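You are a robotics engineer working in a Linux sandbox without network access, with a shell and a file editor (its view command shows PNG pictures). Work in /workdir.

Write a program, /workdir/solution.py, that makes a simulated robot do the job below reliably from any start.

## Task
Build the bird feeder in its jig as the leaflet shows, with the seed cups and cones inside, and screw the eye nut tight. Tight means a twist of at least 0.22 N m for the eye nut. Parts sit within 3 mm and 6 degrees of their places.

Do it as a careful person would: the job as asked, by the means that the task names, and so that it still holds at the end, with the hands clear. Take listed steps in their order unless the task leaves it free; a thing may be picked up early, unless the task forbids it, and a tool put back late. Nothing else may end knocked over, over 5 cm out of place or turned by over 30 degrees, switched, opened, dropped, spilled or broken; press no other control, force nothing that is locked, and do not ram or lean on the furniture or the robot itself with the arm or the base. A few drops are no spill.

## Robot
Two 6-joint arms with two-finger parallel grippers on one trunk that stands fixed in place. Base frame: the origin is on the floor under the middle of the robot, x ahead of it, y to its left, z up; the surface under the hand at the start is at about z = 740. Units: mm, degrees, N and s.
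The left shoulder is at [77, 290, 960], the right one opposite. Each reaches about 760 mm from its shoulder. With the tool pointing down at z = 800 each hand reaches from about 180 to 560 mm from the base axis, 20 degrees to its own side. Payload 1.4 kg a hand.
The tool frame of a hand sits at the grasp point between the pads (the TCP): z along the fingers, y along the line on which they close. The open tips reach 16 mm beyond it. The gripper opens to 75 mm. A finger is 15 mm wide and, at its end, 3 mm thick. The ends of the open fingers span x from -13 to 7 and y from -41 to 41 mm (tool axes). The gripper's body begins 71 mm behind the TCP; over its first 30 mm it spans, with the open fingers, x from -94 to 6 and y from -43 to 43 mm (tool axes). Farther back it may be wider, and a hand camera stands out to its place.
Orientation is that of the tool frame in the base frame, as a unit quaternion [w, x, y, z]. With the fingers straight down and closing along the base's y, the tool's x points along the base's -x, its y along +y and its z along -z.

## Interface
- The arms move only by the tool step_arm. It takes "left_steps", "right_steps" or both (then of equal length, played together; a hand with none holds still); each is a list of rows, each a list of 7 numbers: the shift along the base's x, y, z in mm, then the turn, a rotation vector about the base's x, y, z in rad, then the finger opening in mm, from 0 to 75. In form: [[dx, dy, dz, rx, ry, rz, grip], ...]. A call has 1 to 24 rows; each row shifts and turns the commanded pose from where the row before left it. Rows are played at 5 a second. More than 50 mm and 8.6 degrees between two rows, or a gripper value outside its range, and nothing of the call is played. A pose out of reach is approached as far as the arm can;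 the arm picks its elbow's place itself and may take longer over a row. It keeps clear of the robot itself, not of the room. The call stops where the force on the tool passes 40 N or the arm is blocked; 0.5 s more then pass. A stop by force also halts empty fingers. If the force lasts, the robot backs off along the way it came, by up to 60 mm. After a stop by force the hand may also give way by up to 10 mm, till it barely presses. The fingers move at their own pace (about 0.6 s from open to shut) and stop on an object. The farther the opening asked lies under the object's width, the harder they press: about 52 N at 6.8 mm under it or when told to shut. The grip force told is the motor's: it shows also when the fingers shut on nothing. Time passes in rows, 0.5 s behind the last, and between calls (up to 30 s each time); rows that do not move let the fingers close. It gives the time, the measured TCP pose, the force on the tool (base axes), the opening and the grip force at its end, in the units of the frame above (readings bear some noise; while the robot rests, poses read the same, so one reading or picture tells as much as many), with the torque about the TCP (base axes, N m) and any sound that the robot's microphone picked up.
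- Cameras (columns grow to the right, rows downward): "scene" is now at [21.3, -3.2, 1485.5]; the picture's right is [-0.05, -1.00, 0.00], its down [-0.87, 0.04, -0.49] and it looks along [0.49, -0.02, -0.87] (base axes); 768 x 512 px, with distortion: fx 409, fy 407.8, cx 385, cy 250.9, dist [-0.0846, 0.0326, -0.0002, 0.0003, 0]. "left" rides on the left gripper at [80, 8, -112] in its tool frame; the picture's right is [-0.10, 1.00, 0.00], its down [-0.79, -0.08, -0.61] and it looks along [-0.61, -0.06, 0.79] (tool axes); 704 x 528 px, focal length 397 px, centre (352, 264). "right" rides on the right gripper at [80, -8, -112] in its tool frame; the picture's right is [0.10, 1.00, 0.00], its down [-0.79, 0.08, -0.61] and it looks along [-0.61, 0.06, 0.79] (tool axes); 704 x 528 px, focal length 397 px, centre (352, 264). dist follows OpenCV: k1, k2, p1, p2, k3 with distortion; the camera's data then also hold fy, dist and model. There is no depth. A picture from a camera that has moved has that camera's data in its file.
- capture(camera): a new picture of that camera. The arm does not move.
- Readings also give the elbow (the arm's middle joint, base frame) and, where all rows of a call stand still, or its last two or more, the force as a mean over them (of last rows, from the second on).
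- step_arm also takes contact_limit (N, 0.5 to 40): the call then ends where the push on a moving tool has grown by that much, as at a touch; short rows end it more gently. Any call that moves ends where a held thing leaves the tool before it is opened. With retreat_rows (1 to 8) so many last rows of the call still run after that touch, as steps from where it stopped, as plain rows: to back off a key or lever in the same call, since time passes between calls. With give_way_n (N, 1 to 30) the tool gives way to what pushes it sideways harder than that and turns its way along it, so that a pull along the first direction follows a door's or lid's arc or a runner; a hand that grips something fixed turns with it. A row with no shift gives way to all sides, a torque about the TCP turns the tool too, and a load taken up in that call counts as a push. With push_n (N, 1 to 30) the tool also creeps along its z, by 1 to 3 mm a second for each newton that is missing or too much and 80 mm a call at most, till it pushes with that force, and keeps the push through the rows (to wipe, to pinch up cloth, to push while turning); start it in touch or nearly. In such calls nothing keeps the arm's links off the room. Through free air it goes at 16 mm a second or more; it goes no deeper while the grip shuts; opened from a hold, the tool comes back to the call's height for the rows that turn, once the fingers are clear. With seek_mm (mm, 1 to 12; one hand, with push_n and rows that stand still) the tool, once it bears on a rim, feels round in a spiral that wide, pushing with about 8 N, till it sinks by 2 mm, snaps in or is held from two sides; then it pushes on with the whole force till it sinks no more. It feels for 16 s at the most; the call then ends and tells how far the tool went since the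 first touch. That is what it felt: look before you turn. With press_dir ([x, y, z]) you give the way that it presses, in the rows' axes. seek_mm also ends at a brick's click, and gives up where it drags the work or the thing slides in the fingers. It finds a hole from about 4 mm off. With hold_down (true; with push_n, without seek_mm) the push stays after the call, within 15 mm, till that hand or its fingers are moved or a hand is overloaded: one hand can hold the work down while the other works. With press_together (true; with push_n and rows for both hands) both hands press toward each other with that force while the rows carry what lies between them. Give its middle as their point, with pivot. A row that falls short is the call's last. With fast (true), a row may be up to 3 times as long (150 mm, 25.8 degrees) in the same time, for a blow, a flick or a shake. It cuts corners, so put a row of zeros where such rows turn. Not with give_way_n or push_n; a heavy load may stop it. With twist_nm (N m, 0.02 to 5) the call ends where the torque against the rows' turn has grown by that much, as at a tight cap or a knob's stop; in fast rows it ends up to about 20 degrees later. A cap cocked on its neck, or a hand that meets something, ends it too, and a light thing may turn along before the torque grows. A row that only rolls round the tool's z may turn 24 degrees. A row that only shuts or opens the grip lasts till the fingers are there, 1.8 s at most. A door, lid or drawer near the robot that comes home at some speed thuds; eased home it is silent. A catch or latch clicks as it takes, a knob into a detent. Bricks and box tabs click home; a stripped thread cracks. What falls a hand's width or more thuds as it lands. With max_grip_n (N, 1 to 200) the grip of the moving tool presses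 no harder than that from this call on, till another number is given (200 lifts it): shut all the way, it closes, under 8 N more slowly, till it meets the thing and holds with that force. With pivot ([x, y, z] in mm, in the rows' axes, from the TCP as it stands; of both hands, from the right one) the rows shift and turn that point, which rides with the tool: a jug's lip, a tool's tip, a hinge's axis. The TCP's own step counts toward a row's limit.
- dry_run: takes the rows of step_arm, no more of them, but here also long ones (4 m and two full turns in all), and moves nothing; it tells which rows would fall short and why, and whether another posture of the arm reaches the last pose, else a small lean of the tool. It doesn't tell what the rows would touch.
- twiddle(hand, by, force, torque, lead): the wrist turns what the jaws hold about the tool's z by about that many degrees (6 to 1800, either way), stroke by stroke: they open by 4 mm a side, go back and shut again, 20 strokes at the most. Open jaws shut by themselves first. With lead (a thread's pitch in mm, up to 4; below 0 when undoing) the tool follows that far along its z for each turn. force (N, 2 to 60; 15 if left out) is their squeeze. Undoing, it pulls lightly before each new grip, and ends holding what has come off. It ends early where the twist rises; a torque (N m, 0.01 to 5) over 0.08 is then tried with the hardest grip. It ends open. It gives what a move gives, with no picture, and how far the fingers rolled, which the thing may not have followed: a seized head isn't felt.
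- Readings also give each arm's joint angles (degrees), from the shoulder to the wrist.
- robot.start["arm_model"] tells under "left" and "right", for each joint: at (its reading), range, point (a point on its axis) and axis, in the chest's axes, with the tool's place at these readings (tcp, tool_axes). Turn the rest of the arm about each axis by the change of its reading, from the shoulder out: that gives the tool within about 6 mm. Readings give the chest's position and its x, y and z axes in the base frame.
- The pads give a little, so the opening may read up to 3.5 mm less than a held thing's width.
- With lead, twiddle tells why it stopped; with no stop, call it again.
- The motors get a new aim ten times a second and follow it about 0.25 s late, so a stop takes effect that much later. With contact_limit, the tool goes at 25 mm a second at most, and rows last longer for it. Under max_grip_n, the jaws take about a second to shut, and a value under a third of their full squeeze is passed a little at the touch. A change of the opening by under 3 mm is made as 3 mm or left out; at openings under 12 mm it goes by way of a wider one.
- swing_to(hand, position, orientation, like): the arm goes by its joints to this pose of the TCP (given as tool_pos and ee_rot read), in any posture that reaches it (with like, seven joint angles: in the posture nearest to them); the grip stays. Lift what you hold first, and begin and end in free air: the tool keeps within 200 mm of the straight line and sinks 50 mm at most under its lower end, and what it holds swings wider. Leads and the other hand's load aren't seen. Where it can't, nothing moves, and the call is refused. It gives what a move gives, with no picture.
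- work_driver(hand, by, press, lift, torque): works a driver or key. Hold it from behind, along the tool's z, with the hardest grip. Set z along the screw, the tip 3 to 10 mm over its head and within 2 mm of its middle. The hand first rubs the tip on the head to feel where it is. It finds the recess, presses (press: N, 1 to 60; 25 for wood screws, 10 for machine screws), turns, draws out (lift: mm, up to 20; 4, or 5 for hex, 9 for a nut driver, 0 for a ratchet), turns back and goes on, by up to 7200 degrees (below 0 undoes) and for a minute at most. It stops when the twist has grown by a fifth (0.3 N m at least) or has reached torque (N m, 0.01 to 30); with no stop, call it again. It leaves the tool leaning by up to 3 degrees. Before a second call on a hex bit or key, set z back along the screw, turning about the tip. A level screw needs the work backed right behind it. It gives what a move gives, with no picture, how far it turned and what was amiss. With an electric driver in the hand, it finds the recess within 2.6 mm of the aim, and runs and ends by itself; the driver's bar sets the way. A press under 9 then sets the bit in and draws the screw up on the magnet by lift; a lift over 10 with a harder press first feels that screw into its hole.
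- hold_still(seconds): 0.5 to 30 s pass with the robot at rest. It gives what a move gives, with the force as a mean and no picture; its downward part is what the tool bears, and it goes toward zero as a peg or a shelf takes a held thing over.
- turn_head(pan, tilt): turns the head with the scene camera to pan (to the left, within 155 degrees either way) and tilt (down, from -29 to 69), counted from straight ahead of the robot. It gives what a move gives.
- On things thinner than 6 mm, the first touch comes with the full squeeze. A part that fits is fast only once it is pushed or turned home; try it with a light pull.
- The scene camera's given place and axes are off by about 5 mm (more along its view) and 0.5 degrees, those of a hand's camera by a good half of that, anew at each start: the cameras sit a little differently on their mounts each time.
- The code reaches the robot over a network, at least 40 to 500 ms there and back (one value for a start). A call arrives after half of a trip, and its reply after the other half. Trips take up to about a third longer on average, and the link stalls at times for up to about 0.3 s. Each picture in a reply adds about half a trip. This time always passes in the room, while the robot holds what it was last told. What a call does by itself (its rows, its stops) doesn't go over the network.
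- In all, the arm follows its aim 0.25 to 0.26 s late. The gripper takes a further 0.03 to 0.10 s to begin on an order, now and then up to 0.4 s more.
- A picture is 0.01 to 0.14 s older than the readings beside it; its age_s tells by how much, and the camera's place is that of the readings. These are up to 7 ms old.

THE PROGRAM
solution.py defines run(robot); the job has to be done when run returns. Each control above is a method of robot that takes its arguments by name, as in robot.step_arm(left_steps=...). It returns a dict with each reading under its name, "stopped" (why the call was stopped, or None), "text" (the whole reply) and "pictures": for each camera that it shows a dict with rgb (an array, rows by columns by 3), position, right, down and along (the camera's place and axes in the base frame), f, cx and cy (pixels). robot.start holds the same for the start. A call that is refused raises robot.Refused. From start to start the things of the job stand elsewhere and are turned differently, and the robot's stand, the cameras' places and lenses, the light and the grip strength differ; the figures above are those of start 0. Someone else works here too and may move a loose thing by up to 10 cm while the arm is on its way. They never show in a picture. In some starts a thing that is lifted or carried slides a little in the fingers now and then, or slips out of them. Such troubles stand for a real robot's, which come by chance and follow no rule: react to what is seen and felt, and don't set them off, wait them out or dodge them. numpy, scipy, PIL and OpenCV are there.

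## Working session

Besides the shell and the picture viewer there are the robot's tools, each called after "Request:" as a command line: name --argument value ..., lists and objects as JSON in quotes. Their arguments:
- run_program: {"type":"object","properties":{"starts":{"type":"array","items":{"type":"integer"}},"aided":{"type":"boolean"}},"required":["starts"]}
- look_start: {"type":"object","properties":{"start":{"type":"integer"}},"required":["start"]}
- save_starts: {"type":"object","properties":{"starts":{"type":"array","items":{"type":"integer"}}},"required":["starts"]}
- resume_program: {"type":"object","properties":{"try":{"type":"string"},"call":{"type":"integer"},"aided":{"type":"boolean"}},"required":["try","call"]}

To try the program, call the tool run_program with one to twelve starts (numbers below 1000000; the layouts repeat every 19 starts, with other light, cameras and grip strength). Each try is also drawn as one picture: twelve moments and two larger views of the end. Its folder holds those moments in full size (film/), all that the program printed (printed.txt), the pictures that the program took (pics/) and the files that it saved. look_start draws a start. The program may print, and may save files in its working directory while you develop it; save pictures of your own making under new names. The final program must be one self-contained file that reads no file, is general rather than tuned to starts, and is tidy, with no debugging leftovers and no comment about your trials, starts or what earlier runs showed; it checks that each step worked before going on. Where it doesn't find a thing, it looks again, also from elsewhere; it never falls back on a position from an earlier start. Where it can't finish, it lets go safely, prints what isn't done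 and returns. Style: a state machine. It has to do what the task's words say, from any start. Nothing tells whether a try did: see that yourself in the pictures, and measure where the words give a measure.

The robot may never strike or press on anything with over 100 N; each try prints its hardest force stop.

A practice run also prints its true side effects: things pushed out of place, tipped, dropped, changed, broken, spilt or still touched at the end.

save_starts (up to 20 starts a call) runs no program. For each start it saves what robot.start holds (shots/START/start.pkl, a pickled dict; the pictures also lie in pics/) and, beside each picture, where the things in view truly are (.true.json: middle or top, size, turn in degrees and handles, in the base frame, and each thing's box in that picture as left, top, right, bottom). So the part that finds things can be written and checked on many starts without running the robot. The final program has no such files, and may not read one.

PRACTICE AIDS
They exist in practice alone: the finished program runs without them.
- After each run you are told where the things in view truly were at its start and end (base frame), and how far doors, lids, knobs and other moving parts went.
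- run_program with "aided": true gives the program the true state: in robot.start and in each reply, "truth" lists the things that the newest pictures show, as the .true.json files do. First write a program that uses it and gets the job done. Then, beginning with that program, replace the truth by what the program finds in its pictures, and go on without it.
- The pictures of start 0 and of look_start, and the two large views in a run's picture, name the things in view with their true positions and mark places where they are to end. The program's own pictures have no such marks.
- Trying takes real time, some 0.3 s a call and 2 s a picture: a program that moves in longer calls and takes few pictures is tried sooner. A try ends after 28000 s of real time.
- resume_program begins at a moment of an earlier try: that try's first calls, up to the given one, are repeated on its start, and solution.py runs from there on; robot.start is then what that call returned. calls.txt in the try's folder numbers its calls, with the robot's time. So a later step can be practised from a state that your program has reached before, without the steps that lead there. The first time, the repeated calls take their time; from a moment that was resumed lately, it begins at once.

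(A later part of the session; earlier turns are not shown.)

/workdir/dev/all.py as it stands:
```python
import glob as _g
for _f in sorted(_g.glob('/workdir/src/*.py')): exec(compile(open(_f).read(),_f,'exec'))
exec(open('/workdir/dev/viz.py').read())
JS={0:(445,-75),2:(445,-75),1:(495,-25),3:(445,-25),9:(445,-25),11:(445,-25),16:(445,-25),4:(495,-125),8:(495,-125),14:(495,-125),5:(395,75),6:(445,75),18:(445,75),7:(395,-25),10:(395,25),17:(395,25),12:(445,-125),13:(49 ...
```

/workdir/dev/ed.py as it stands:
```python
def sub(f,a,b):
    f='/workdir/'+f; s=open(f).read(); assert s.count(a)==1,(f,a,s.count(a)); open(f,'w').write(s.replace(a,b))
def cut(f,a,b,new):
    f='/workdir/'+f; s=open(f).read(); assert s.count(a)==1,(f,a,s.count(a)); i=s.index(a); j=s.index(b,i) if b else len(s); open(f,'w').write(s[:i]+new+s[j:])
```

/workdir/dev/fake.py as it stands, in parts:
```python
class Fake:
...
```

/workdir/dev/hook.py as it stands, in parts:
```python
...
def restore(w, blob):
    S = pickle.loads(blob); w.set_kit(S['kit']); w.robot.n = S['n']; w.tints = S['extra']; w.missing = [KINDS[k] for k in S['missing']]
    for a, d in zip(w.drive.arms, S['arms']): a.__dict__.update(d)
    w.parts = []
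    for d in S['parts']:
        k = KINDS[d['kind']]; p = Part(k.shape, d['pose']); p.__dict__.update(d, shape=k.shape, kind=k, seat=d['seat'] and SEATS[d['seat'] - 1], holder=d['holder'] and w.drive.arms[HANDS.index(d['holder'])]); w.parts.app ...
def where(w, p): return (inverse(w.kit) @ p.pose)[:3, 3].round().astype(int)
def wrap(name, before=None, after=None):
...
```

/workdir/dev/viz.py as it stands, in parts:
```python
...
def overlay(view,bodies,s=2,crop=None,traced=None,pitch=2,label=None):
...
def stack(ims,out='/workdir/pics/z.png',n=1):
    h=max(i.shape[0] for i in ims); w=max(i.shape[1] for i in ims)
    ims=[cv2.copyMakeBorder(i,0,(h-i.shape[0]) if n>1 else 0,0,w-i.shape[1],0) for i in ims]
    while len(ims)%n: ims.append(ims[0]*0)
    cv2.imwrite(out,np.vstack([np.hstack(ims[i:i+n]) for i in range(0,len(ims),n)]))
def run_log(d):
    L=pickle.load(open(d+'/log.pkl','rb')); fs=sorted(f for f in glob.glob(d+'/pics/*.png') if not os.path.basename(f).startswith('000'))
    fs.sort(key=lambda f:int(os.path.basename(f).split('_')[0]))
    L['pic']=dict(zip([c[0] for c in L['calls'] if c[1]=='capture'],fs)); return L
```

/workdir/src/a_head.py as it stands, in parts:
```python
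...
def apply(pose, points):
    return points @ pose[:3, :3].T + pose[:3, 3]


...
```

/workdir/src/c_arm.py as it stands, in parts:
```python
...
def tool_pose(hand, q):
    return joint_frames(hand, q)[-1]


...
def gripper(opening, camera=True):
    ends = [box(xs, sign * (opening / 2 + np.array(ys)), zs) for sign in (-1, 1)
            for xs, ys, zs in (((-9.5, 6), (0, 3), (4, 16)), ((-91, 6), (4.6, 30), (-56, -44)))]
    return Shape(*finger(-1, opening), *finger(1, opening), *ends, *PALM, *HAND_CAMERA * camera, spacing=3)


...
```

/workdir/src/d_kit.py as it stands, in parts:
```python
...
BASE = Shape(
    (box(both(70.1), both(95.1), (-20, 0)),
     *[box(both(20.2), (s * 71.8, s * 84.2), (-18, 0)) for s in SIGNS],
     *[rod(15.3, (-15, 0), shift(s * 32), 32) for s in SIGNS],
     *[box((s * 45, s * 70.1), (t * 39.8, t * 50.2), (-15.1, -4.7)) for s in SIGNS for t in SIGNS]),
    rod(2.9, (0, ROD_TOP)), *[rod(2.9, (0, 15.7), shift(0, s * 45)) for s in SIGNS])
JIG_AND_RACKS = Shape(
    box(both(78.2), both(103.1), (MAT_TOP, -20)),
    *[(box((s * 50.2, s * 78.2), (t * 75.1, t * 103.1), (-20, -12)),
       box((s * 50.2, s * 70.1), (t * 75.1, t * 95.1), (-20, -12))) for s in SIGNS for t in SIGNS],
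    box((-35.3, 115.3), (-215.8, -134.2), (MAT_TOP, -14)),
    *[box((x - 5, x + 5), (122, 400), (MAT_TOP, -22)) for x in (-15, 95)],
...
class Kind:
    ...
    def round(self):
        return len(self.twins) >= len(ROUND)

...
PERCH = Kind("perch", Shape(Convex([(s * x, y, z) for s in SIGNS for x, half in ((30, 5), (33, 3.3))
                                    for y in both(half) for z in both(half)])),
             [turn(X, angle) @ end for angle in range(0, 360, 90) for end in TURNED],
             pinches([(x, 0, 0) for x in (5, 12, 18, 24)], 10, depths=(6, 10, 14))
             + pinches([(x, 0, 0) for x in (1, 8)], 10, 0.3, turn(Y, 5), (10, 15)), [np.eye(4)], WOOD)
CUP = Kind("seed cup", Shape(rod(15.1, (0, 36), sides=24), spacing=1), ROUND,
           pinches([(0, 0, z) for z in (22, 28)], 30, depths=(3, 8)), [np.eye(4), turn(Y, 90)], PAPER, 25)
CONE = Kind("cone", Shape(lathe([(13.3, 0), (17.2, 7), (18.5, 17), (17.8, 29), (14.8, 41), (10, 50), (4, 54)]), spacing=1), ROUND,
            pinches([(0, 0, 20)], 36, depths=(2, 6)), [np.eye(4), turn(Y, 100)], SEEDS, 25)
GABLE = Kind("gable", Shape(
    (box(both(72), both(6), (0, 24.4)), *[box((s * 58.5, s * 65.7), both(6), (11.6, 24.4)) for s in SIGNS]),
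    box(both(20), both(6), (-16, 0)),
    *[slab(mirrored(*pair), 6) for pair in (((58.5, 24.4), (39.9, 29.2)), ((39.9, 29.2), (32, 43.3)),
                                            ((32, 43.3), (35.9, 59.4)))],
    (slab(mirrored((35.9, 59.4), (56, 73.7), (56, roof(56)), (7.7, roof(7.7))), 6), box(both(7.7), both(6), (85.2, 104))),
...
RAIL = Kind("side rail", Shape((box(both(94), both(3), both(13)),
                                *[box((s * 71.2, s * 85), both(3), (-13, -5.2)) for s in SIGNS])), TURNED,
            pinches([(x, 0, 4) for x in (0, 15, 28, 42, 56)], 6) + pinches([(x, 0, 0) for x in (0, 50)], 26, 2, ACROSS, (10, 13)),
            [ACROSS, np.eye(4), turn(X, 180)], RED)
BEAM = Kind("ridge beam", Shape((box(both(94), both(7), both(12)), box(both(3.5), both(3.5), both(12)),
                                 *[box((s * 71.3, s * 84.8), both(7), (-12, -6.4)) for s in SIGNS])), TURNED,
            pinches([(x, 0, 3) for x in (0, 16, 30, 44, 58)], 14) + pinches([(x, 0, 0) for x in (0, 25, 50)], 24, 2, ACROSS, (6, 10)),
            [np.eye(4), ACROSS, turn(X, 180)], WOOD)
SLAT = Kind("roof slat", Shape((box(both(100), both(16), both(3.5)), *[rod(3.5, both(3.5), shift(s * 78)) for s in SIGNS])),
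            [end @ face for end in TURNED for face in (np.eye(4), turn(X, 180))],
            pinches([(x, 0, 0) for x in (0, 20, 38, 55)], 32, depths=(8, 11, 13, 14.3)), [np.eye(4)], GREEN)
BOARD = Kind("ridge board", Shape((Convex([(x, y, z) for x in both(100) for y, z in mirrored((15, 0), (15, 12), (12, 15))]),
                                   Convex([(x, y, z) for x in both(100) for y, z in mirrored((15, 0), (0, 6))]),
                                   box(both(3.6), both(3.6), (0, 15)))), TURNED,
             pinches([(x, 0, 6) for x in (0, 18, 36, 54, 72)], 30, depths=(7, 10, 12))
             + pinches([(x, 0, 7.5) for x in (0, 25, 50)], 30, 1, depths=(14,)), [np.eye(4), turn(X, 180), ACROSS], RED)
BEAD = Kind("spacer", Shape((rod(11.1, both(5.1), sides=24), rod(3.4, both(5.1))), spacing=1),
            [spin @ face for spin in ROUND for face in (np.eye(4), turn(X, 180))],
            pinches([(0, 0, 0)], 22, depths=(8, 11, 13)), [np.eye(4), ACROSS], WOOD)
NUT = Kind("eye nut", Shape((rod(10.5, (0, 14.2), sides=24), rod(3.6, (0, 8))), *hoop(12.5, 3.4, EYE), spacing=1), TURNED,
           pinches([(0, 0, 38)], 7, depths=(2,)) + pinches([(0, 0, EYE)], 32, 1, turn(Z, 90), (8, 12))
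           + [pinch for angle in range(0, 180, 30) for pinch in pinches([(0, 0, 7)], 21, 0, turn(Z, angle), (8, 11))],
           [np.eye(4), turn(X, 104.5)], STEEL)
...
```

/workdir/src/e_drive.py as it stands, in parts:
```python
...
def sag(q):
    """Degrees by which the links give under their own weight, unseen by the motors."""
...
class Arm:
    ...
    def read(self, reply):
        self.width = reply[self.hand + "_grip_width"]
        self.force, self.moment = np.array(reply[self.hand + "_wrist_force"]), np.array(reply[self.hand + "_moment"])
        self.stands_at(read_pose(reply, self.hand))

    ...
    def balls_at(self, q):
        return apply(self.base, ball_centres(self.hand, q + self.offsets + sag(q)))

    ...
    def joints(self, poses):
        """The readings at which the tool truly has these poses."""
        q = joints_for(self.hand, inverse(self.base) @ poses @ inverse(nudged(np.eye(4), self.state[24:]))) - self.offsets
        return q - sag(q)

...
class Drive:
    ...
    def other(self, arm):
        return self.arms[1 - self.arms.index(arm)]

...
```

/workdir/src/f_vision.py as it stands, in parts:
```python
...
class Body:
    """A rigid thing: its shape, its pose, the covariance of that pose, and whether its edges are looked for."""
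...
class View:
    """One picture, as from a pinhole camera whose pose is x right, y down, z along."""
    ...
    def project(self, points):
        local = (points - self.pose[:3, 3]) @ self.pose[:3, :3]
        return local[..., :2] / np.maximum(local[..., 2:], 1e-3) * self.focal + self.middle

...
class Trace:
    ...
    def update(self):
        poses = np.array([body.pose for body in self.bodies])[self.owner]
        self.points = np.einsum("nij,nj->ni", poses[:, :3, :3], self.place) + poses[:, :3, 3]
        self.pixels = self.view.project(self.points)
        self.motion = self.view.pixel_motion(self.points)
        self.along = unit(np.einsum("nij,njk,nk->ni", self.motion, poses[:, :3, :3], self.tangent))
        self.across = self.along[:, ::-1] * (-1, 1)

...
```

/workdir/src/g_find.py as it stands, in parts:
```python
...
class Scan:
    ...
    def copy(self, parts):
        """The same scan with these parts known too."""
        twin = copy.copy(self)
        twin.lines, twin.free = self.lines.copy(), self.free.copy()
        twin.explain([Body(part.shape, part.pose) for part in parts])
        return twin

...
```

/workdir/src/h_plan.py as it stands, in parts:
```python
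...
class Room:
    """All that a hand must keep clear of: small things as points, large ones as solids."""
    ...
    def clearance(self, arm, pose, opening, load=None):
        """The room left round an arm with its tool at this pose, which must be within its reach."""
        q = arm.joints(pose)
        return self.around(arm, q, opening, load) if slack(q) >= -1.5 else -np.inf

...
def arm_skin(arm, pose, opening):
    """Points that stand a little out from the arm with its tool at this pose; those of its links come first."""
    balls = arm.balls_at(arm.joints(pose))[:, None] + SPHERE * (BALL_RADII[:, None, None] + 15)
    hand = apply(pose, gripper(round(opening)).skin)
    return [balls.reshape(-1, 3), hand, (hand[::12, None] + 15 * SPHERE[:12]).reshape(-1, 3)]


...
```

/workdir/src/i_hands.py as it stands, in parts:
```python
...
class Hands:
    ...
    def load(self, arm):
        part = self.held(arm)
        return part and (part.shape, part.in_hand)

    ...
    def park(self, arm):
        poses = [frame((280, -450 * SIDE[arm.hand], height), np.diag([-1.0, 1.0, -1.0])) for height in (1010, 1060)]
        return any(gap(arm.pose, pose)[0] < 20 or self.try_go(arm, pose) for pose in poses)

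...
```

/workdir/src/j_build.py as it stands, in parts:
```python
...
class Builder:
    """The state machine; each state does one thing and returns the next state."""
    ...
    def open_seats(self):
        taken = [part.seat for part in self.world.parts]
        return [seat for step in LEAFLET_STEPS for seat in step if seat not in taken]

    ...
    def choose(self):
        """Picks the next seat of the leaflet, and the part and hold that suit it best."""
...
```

```bash
cd /workdir; ls runs/022_start79 runs/022_start79/film; grep -n "END" -B3 runs/022_start79/printed.txt | tail -22 | cut -c1-200; cat dev/t27.py; cat dev/p2.py
```

```text
runs/022_start79:
calls.txt
film
film.png
fixes.pkl
log.pkl
pics
printed.txt
solution.py

runs/022_start79/film:
00_0s.png
01_77s.png
02_165s.png
03_347s.png
04_661s.png
05_1006s.png
06_1207s.png
07_1474s.png
08_1887s.png
09_2137s.png
10_2185s.png
11_2258s.png
325-      look r#581 d1.4/0.3 l#582 d0.7/0.1 | [-0.2 -0.3 -0.8 -0.1  0.6  0.1] s0.85
326:   END   [-0.1 -0.6 -0.6  0.1 -0.6 -0.2] tilt [ 0.1  0.4 -0.1] F [3.3 1.6 0.9]
--
367-   push 3 [ 2.2 -1.4 -2.5  1.4 -1.4 -0.5] tilt [0.7 0.3 0.3] F [ 3.8 -1.9  6.5]
368-   push 7 [ 2.4 -0.7 -0.1  3.1 -0.7  0.9] tilt [ 0.4  0.8 -0.2] F [ 2.8 -0.2  5.3]
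369-      look l#663 d1.5/0.4 r#664 d2.5/0.0 | [ 1.7  2.1 -1.5  0.9  0.2  0.1] s0.68
370:   END   [-0.3  0.1 -2.  -0.5  0.1 -1.9] tilt [ 0.  -5.9  0.1] F [-3.   1.4 -0.7]
--
476-      look l#862 d1.0/0.2 r#863 d0.7/0.1 | [ 1.  -1.  -0.1  0.1 -1.  -0.1] s0.81
477-   seen  [-0.  -0.8 -5.8 -0.1 -0.8 -5.6] tilt [ 0.1 -1.1  0. ] F [-1.  -0.4  1.2]
478-      look l#867 d2.1/0.3 r#868 d0.7/0.1 | [-1.4 -0.4 -4.8 -0.   5.8  0. ] s0.76
479:   END   [-0.  -0.6 -0.8 -0.  -0.6 -0.6] tilt [ 0.1 -1.3 -0. ] F [-3.1  0.3 -0.9]
--
510-      look l#930 d1.5/0.1 r#931 d1.5/0.1 | [ 0.7  0.8 -0.9 -0.  -1.   0.1] s0.83
511-   seen  [-1.2  0.2 -3.5 -0.3  0.2 -3.6] tilt [-0.  -1.1 -0.3] F [-1.   1.1 -0.9]
512-      look l#935 d1.2/0.3 r#936 d1.4/0.1 | [-0.5 -0.  -1.1  0.2 -7.1 -0.3] s0.78
513:   END   [-0.3  0.3 -2.6 -0.1  0.3 -2.7] tilt [-0.1 -8.1 -0.1] F [ 1.6 -2.9 -0.6]
--
534-      look r#977 d2.0/0.2 l#978 d0.8/0.1 | [ 0.6 -1.3 -1.4 -0.1  0.2 -0.1] s0.72
535-   seen  [ 0.5 -1.3 -2.4  0.6 -1.3 -2.4] tilt [ 0.   0.1 -0.1] F [ 0.1 -0.3 -1.1]
536-      look r#982 d2.3/0.5 l#983 d0.3/0.1 | [ 0.6  0.4 -1.1 -0.2  0.5 -0.1] s0.86
537:   END   [ 0.6 -0.6 -0.6  0.7 -0.6 -0.2] tilt [ 0.1  0.5 -0.1] F [ 0.8  2.6 -1. ]
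# zoom on the focus part in the looks between two calls: dir a b [half] [scale] [cols]
exec(open('/workdir/dev/all.py').read())
KINDS = {k.name: k for k in (PERCH, CUP, CONE, GABLE, RAIL, BEAM, SLAT, BOARD, BEAD, NUT)}
L=run_log(sys.argv[1]); a,b=int(sys.argv[2]),int(sys.argv[3]); half=int(sys.argv[4]) if len(sys.argv)>4 else 55; s=int(sys.argv[5]) if len(sys.argv)>5 else 3; cols=int(sys.argv[6]) if len(sys.argv)>6 else 4
ims=[]
for k in L['looks']:
    for n,cam,pose in k['views']:
        if a<=n<=b:
            v=View(load(L['pic'][n])); v.pose=pose
            parts=[(Body(KINDS[name].shape,p),f) for name,p,f in k['parts']]
            bodies=[Body(BASE,k['kit']),Body(JIG_AND_RACKS,k['kit'])]+[p for p,_ in parts]+[Body(gripper(round(x[2]),False),x[1],traced=False) for x in k['arms'].values()]
            f=[p for p,f in parts if f]
            if half and f:
                c=v.project(apply(f[0].pose,f[0].shape.centre)).astype(int).clip(half,v.size-half); crop=(c[0]-half,c[1]-half,c[0]+half,c[1]+half)
            else: crop=None
            ims.append(overlay(v,bodies,s if crop else 1,crop,pitch=float(os.environ.get('PITCH',3)),label='%d %s'%(n,cam)))
stack(ims,n=cols)
# offline check of the whole logic with perfect eyes: python3 dev/p2.py "[0,1]"
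exec(open('/workdir/dev/all.py').read()); exec(open('/workdir/dev/fake.py').read()); exec(open('/workdir/dev/hook.py').read())
F={**pickle.load(open('dev/found_a.pkl','rb')),**pickle.load(open('dev/found_b.pkl','rb'))}
def flook(self,arms,part=None): self.refresh(); return True
World.look=flook; Fitting.tell=lambda *a:None
_note=note
def note(*a):
    if a[0] not in ('shut','nut','turned'): _note(*a)
_grasp=Hands.grasp
def fgrasp(self,part,hold):
    self.drive.robot.min_width[hold.arm.hand]=hold.width-1; return _grasp(self,part,hold)
Hands.grasp=fgrasp
_let=Hands.let_go
def flet(self,part,hold):
    self.drive.robot.min_width[hold.arm.hand]=0; return _let(self,part,hold)
Hands.let_go=flet
_seated=Fitting.seated; _rd=Screwing.run_down; EMPTY=-1
Screwing.run_down=lambda s:(_rd(s),setattr(s.nut,"pose",s.nut.pose@shift(z=-4)),s.height()>NUT_HOME+1)[2]; Screwing.tighten=lambda s:True
def fseated(self):
    self.part.pose=min((self.world.kit@self.seat.pose@t for t in self.part.kind.twins),key=lambda p:gap(p,self.part.pose)[1]); return _seated(self)
Fitting.seated=fseated
Builder.survey=lambda self:self.choose
def setup(n):
    r=Fake(n); b=Builder(r); w=b.world; w.set_kit(shift(*JS[n%19],778)); w.missing=[]
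    for name,p in F[n%19+19]:
        k=KINDS[name]; w.parts.append(Part(k.shape,w.kit@p,spread(1,1),False,k))
    for a in b.drive.arms: b.hands.park(a); b.drive.set_grip(a,AJAR)
    return b
if __name__=='__main__':
  for n in eval(sys.argv[1]):
    t=time.time(); b=setup(n); print('=====',n,JS[n%19],flush=True); b.run(b.choose); print('open',len(b.open_seats()),'calls',b.robot.n,'sim %.0f'%b.robot.t,'cpu %.0f'%(time.time()-t),flush=True)
```

```bash
cd /workdir; cat > dev/t43.py <<'EOF'
# zooms on given calls: dir half scale cols n...
exec(open('/workdir/dev/all.py').read())
KINDS = {k.name: k for k in (PERCH, CUP, CONE, GABLE, RAIL, BEAM, SLAT, BOARD, BEAD, NUT)}
L=run_log(sys.argv[1]); half,s,cols=map(int,sys.argv[2:5]); ns=list(map(int,sys.argv[5:])); ims=[]
for k in L['looks']:
    for n,cam,pose in k['views']:
        if n in ns:
            v=View(load(L['pic'][n])); v.pose=pose
            parts=[(Body(KINDS[name].shape,p),f) for name,p,f in k['parts']]
            bodies=[Body(BASE,k['kit']),Body(JIG_AND_RACKS,k['kit'])]+[p for p,_ in parts]+[Body(gripper(round(x[2]),False),x[1],traced=False) for x in k['arms'].values()]
            f=[p for p,f in parts if f]
            if half and f: c=v.project(apply(f[0].pose,f[0].shape.centre)).astype(int).clip(half,v.size-half); crop=(c[0]-half,c[1]-half,c[0]+half,c[1]+half)
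            else: crop=None
            ims.append(overlay(v,bodies,s,crop,pitch=float(os.environ.get('PITCH',3)),label='%d %s'%(n,cam)))
stack(ims,n=cols)
EOF
python3 dev/t43.py runs/022_start79 0 1 2 663 664 935 936
```

```text
(no output)
```

View /workdir/pics/z.png

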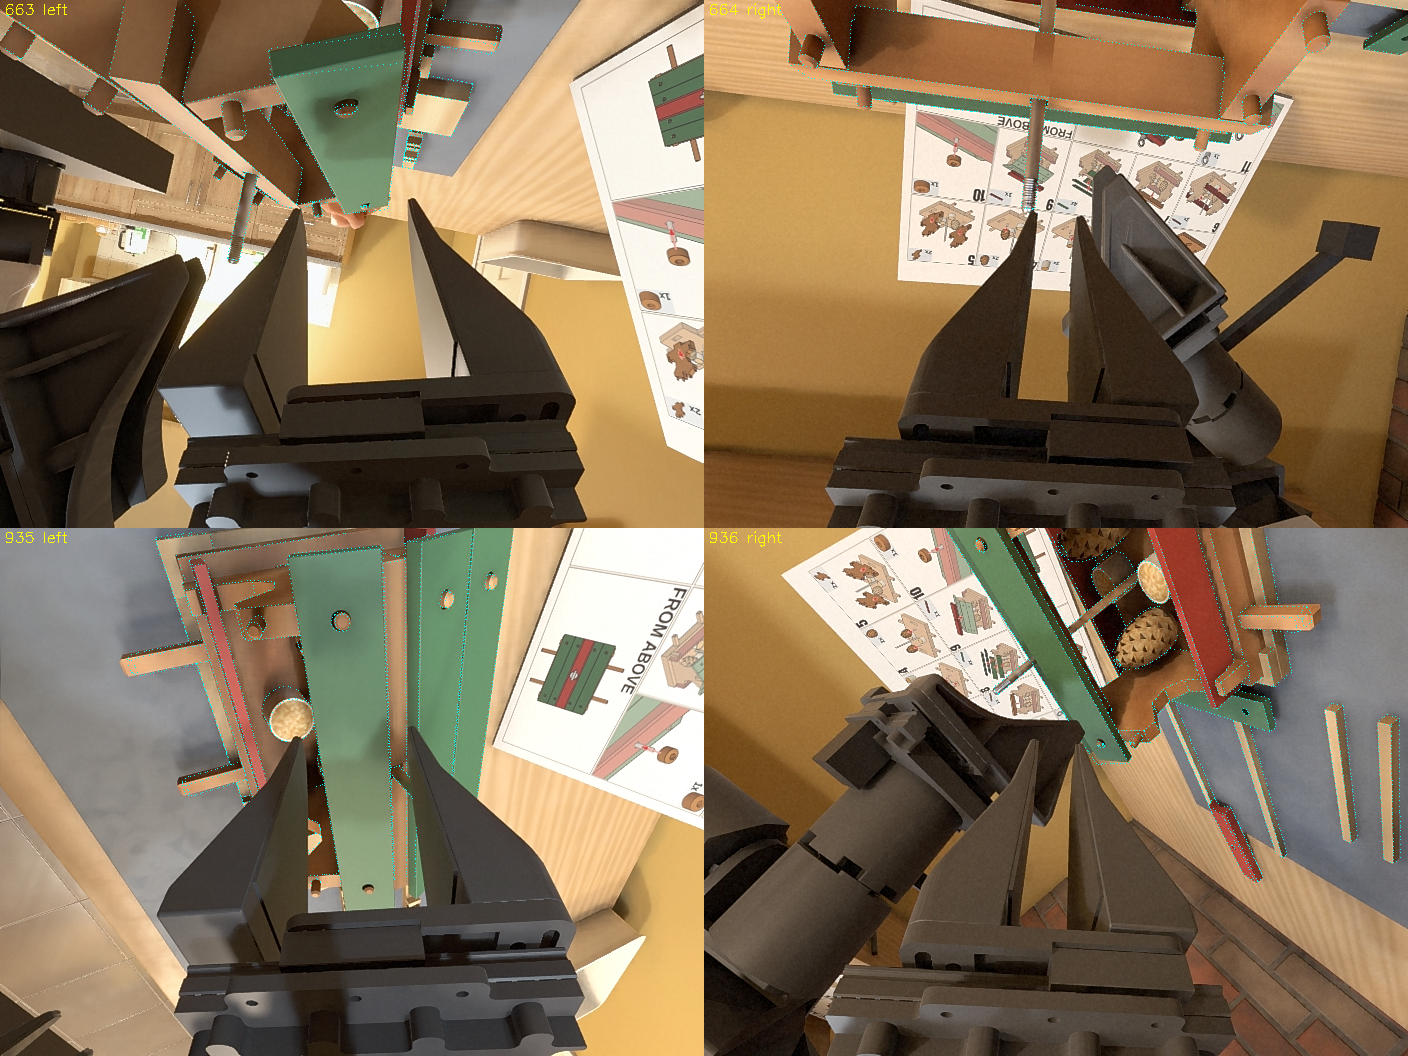

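```bash
cd /workdir; cat > /tmp/e3.py <<'EOF'
exec(open('/workdir/dev/ed.py').read())
sub('dev/hook.py',"""    for a, d in zip(w.drive.arms, S['arms']): a.__dict__.update(d)
""","""    for a, d in zip(w.drive.arms, S['arms']):
        if len(d['state']) == 21:
            s = d.pop('state'); d.pop('cov'); a.state = np.r_[s[:6] - sag(d['q']), np.zeros(12), s[12:15], 0, 0, 0, s[15:]]; a.cov = a.cov.copy(); a.cov[:6, :6] /= 9; a.cov[18:21, 18:21] /= 9
        a.__dict__.update(d)
""")
EOF
python3 /tmp/e3.py; cat > dev/p6.py <<'EOF'
# offline from a snapshot
__name__='x'; exec(open('/workdir/dev/p2.py').read())
def from_snap(d,n):
    L=pickle.load(open(d+'/log.pkl','rb')); r=Fake(19); b=Builder(r); restore(b.world,L['snaps'][n])
    for a in b.drive.arms: r.T[a.hand]=tool_pose(a.hand,a.aim); r.w[a.hand]=a.width; a.q=a.aim
    b.part=next((p for p in b.world.parts if p.holder),None); b.seat=(b.open_seats()+[None])[0]
    if b.part: r.min_width[b.part.holder.hand]=b.part.holder.width
    return b
EOF
cat > /tmp/d1.py <<'EOF'
exec(open('/workdir/dev/p6.py').read())
b=from_snap('runs/022_start88',114); print(b.world.kit[:3,3],[a.state[18:21] for a in b.drive.arms]); b.choose(); h=b.leg.first; a=h.arm; o=b.drive.other(a); b.hands.park(o)
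print(o.pose[:3,3],o.q,a.joints(h.empty_out),h.empty_out[:3,3])
room=b.world.room(a); print(room.clearance(a,h.empty_out,14),b.world.room(None).clearance(a,h.empty_out,14))
for k,pts in enumerate(arm_skin(o,o.pose,14)): print(k,Room([],(),[pts]).clearance(a,h.empty_out,14),Room([],(),[pts]).clearance(a,h.pose,14))
print(o.balls_at(o.q))
EOF
OMP_NUM_THREADS=1 python3 /tmp/d1.py
```

```text
Traceback (most recent call last):
  File "/tmp/d1.py", line 2, in <module>
    b=from_snap('runs/022_start88',114); print(b.world.kit[:3,3],[a.state[18:21] for a in b.drive.arms]); b.choose(); h=b.leg.first; a=h.arm; o=b.drive.other(a); b.hands.park(o)
  File "<string>", line 4, in from_snap
  File "<string>", line 4, in __init__
FileNotFoundError: [Errno 2] No such file or directory: '/workdir/shots/19/start.pkl'
```

```bash
cd /workdir; wc -l src/*.py; ls dev; cat src/a_head.py src/b_shapes.py
```

```text
    97 src/a_head.py
   169 src/b_shapes.py
   122 src/c_arm.py
   188 src/d_kit.py
   197 src/e_drive.py
   243 src/f_vision.py
   276 src/g_find.py
   249 src/g_world.py
   373 src/h_plan.py
   377 src/i_hands.py
   307 src/j_build.py
  2598 total
all.py
ba.py
base0.py
base1.py
cam.py
ed.py
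fake.py
finger.pkl
fitpar.py
found_a.pkl
found_b.pkl
hook.py
jl.py
kin.py
ks.py
mk.sh
model.py
mos.py
p1.py
p2.py
p3.py
p4.py
p5.py
p6.py
par5.pkl
plot.py
poses5.pkl
sv.py
t1.py
t10.py
t11.py
t12.py
t13.py
t14.py
t15.py
t16.py
t17.py
t18.py
t19.py
t2.py
t20.py
t21.py
t22.py
t23.py
t24.py
t25.py
t26.py
t27.py
t28.py
t29.py
t3.py
t30.py
t31.py
t32.py
t33.py
t34.py
t35.py
t36.py
t37.py
t38.py
t39.py
t4.py
t40.py
t41.py
t42.py
t43.py
t5.py
t6.py
t7.py
t8.py
t9.py
viz.py
x1.py
x10.py
x11.py
x12.py
x13.py
x2.py
x3.py
x4.py
x5.py
x6.py
x7.py
x8.py
x9.py
xb.py
zoom.py
"""Builds the bird feeder in its jig, step by step as the leaflet shows."""
import copy
import heapq
import itertools
from dataclasses import dataclass
from functools import cached_property, lru_cache

import cv2
import numpy as np
from scipy.sparse.csgraph import dijkstra
from scipy.spatial import ConvexHull, cKDTree
from scipy.spatial.transform import Rotation

HANDS = ("left", "right")
X, Y, Z = np.eye(3)
RNG = np.random.default_rng(1)
SPHERE = Rotation.random(120, random_state=1).apply(Z)


# ---------------------------------------------------------------- poses (4 x 4, mm)

def unit(v):
    return v / np.maximum(np.linalg.norm(v, axis=-1, keepdims=True), 1e-9)


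def rotation(vector):
    return cv2.Rodrigues(np.asarray(vector, float))[0]


def rotation_vector(matrix):
    return Rotation.from_matrix(matrix).as_rotvec()


def frame(position=(0, 0, 0), axes=None):
    pose = np.eye(4)
    pose[:3, 3] = position
    if axes is not None:
        pose[:3, :3] = axes
    return pose


def shift(x=0.0, y=0.0, z=0.0):
    return frame((x, y, z))


def turn(axis, degrees):
    return frame(axes=rotation(axis * np.radians(degrees)))


def inverse(pose):
    return frame(-pose[:3, :3].T @ pose[:3, 3], pose[:3, :3].T)


def apply(pose, points):
    return points @ pose[:3, :3].T + pose[:3, 3]


def moved(pose, offset):
    return frame(pose[:3, 3] + offset, pose[:3, :3])


def nudged(pose, twist):
    """The pose shifted by twist[:3] and turned by twist[3:] about its own origin (base axes)."""
    return frame(pose[:3, 3] + twist[:3], rotation(twist[3:]) @ pose[:3, :3])


def twist_between(start, end):
    return np.r_[end[:3, 3] - start[:3, 3], rotation_vector(end[:3, :3] @ start[:3, :3].T)]


def gap(a, b):
    """Distance (mm) and angle (degrees) between two poses."""
    twist = twist_between(a, b)
    return np.linalg.norm(twist[:3]), np.degrees(np.linalg.norm(twist[3:]))


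def unspun(pose, like):
    """The pose, turned about its own z to be nearest to another."""
    relative = pose[:3, :3].T @ like[:3, :3]
    return pose @ turn(Z, np.degrees(np.arctan2(relative[1, 0] - relative[0, 1], relative[0, 0] + relative[1, 1])))


def spread(mm, degrees):
    """Covariance of a twist."""
    return np.diag(np.r_[np.ones(3) * mm, np.radians(np.ones(3) * degrees)] ** 2)


def skew(v):
    return np.array([[0, -v[2], v[1]], [v[2], 0, -v[0]], [-v[1], v[0], 0]])


def lever(offset):
    """Maps a twist about one point to the same motion about a point that far off."""
    matrix = np.eye(6)
    matrix[:3, 3:] = -skew(offset)
    return matrix


# ---------------------------------------------------------------- solids

class Convex:
    """The convex hull of some points, with its face planes and edges."""

    def __init__(self, points):
        hull = ConvexHull(np.asarray(points, float))
        self.corners = hull.points[hull.vertices]
        planes = np.unique(hull.equations.round(6), axis=0)
        self.normals, self.offsets = planes[:, :3], planes[:, 3]
        self.centre = (self.corners.min(0) + self.corners.max(0)) / 2
        self.radius = np.linalg.norm(self.corners - self.centre, axis=1).max()
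        self.triangles = hull.points[hull.simplices]
        self.edges = []
        for i, neighbours in enumerate(hull.neighbors):
            for k, j in enumerate(neighbours):
                first, second = hull.equations[i, :3], hull.equations[j, :3]
                if j > i and first @ second < 0.9999:
                    self.edges.append((*np.delete(self.triangles[i], k, 0), first, second))

    def planes_within(self, whole):
        """The face planes; as a cut in another solid, less those where it opens to the outside."""
        planes = np.c_[self.normals, self.offsets]
        if whole is self:
            return planes
        on_face = abs(self.normals @ self.corners.T + self.offsets[:, None]) < 0.01
        beyond = on_face @ self.corners / on_face.sum(1, keepdims=True) + 0.2 * self.normals
        return planes[(beyond @ whole.normals.T + whole.offsets).max(1) < 0]

    def span(self, origin, rays):
        """Where the rays enter and leave."""
        slope = rays @ self.normals.T + 1e-12
        reach = -(self.normals @ origin + self.offsets) / slope
        return np.where(slope < 0, reach, -np.inf).max(1), np.where(slope > 0, reach, np.inf).min(1)


def box(xs, ys, zs):
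    return Convex(list(itertools.product(xs, ys, zs)))


def slab(outline, half):
    """An outline in x and z, with a thickness along y."""
    return Convex([(x, y, z) for x, z in outline for y in (-half, half)])


def lathe(profile, pose=np.eye(4), sides=24):
    """A solid of revolution about z, from (radius, height) pairs."""
    angles = np.arange(sides) * 2 * np.pi / sides
    return Convex(apply(pose, np.array([(r * np.cos(a), r * np.sin(a), z) for r, z in profile for a in angles])))


def rod(radius, zs, pose=np.eye(4), sides=16):
    return lathe([(radius, z) for z in zs], pose, sides)


def hoop(radius, wire, height):
    """The pieces of a ring that stands in the plane of x and z."""
    cuts = [[(np.cos(a) * (radius + wire * np.cos(b)), wire * np.sin(b), height + np.sin(a) * (radius + wire * np.cos(b)))
             for b in np.arange(14) * np.pi / 7] for a in np.arange(19) * np.pi / 9]
    return [Convex(a + b) for a, b in zip(cuts, cuts[1:])]


def both(half):
    return -half, half


class Shape:
    """A union of convex pieces, each given as (solid, cuts taken out of it...)."""

    def __init__(self, *pieces, spacing=1.5):
        self.pieces = [piece if isinstance(piece, tuple) else (piece,) for piece in pieces]
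        self.corners = np.vstack([piece[0].corners for piece in self.pieces])
        self.centre = (self.corners.min(0) + self.corners.max(0)) / 2
        self.radius = np.linalg.norm(self.corners - self.centre, axis=1).max()
        self.spacing = spacing
        self._outline = self._skin = None
        planes = [solid.planes_within(piece[0]) for piece in self.pieces for solid in piece]
        self.faces = max(map(len, planes))
        self.planes = np.float32([np.resize(each, (self.faces, 4)) for each in planes]).transpose(1, 0, 2).reshape(-1, 4)
        self.first_solids = np.cumsum([0] + [len(piece) for piece in self.pieces[:-1]])
        self.is_cut = np.array([[k > 0] for piece in self.pieces for k in range(len(piece))])

    def distance(self, points):
        """How far each point is outside the shape, at the least."""
        if not len(points):
            return np.zeros(0)
        if len(points) > 3000:
            return np.concatenate([self.distance(some) for some in np.array_split(points, len(points) // 2000 + 1)])
        heights = self.planes[:, :3] @ points.T.astype(np.float32) + self.planes[:, 3:]
        distances = heights.reshape(self.faces, len(self.is_cut), len(points)).max(0)
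        if len(self.is_cut) > len(self.pieces):
            distances = np.maximum.reduceat(np.where(self.is_cut, 1e-3 - distances, distances), self.first_solids)
        return distances.min(0)

    def cast(self, origin, rays):
        """How far each unit ray goes before it meets the shape."""
        depth = np.full(len(rays), np.inf)
        for solid, *cuts in self.pieces:
            near = rays_near(origin, rays, solid.centre, solid.radius)
            if not len(near):
                continue
            enter, leave = solid.span(origin, rays[near])
            hit = leave > np.maximum(enter, 0)
            near, enter, leave = near[hit], enter[hit], leave[hit]
            spans = [cut.span(origin, rays[near]) for cut in cuts]
            for start, end in spans * 2:
                enter = np.where((start - 0.01 < enter) & (enter < end), end, enter)
            depth[near] = np.minimum(depth[near], np.where(enter < leave - 0.01, enter, np.inf))
        return depth

    @property
    def outline(self):
        """Points along the edges: place, tangent, way out, two face normals, whether round, length."""
        if self._outline is None:
            rows = []
            for piece in self.pieces:
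                for solid in piece:
                    for a, b, first, second in solid.edges:
                        smooth = first @ second > 0.88
                        if smooth and solid is not piece[0]:
                            continue
                        length = np.linalg.norm(b - a)
                        count = int(length / self.spacing + 0.77) or 1
                        rows += [[*(a + (b - a) * (k + 0.5) / count), *((b - a) / length), *first, *second,
                                  smooth, length / count] for k in range(count)]
            rows = np.array(rows)
            place, tangent, first, second = (rows[:, k:k + 3] for k in (0, 3, 6, 9))
            smooth = rows[:, 12] > 0
            angles = (np.arange(24)[:, None, None] + 0.37) * np.pi / 12
            around = np.cos(angles) * first + np.sin(angles) * np.cross(tangent, first)
            outside = self.distance((place + 0.2 * around).reshape(-1, 3)).reshape(24, -1) > 0
            share = outside.sum(0)
            keep = np.where(smooth, abs(share - 12) <= 3, (share % 24 > 0) & (abs(share - 12) > 1))
            out = unit((around * outside[..., None]).sum(0))
            first, second = (normal * np.sign((normal * out).sum(1, keepdims=True) + 1e-9) for normal in (first, second))
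            self._outline = [column[keep] for column in (place, tangent, out, first, second, smooth, rows[:, 13],
                                                         (np.arange(len(rows)) * 0.6180339887) % 1)]
        return self._outline

    @cached_property
    def wire(self):
        """Points along the edges of the uncut pieces, some 15 mm apart."""
        points = np.vstack([np.linspace(a, b, int(np.linalg.norm(b - a) / 15) + 2)
                            for piece in self.pieces for a, b, *_ in piece[0].edges])
        return np.unique(points.round(3), axis=0)

    @property
    def skin(self):
        """Points all over the surface, a few mm apart."""
        if self._skin is None:
            points = [self.outline[0]]
            for piece in self.pieces:
                for a, b, c in piece[0].triangles:
                    count = int(np.linalg.norm(np.cross(b - a, c - a)) / (4 * self.spacing ** 2))
                    weights = (np.arange(count)[:, None] * (0.7548776662, 0.5698402910) + 0.5) % 1
                    weights = np.where(weights.sum(1, keepdims=True) > 1, 1 - weights, weights)
                    points.append(a + weights @ np.array([b - a, c - a]))
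            points = np.vstack(points)
            points = points[abs(self.distance(points)) < 0.1]
            self._skin = points[np.unique((points / (2 * self.spacing)).round(), axis=0, return_index=True)[1]]
        return self._skin


def rays_near(origin, rays, centre, radius):
    offset = centre - origin
    square = offset @ offset - radius ** 2
    return np.arange(len(rays)) if square <= 0 else np.flatnonzero(rays @ offset > np.sqrt(square))
```

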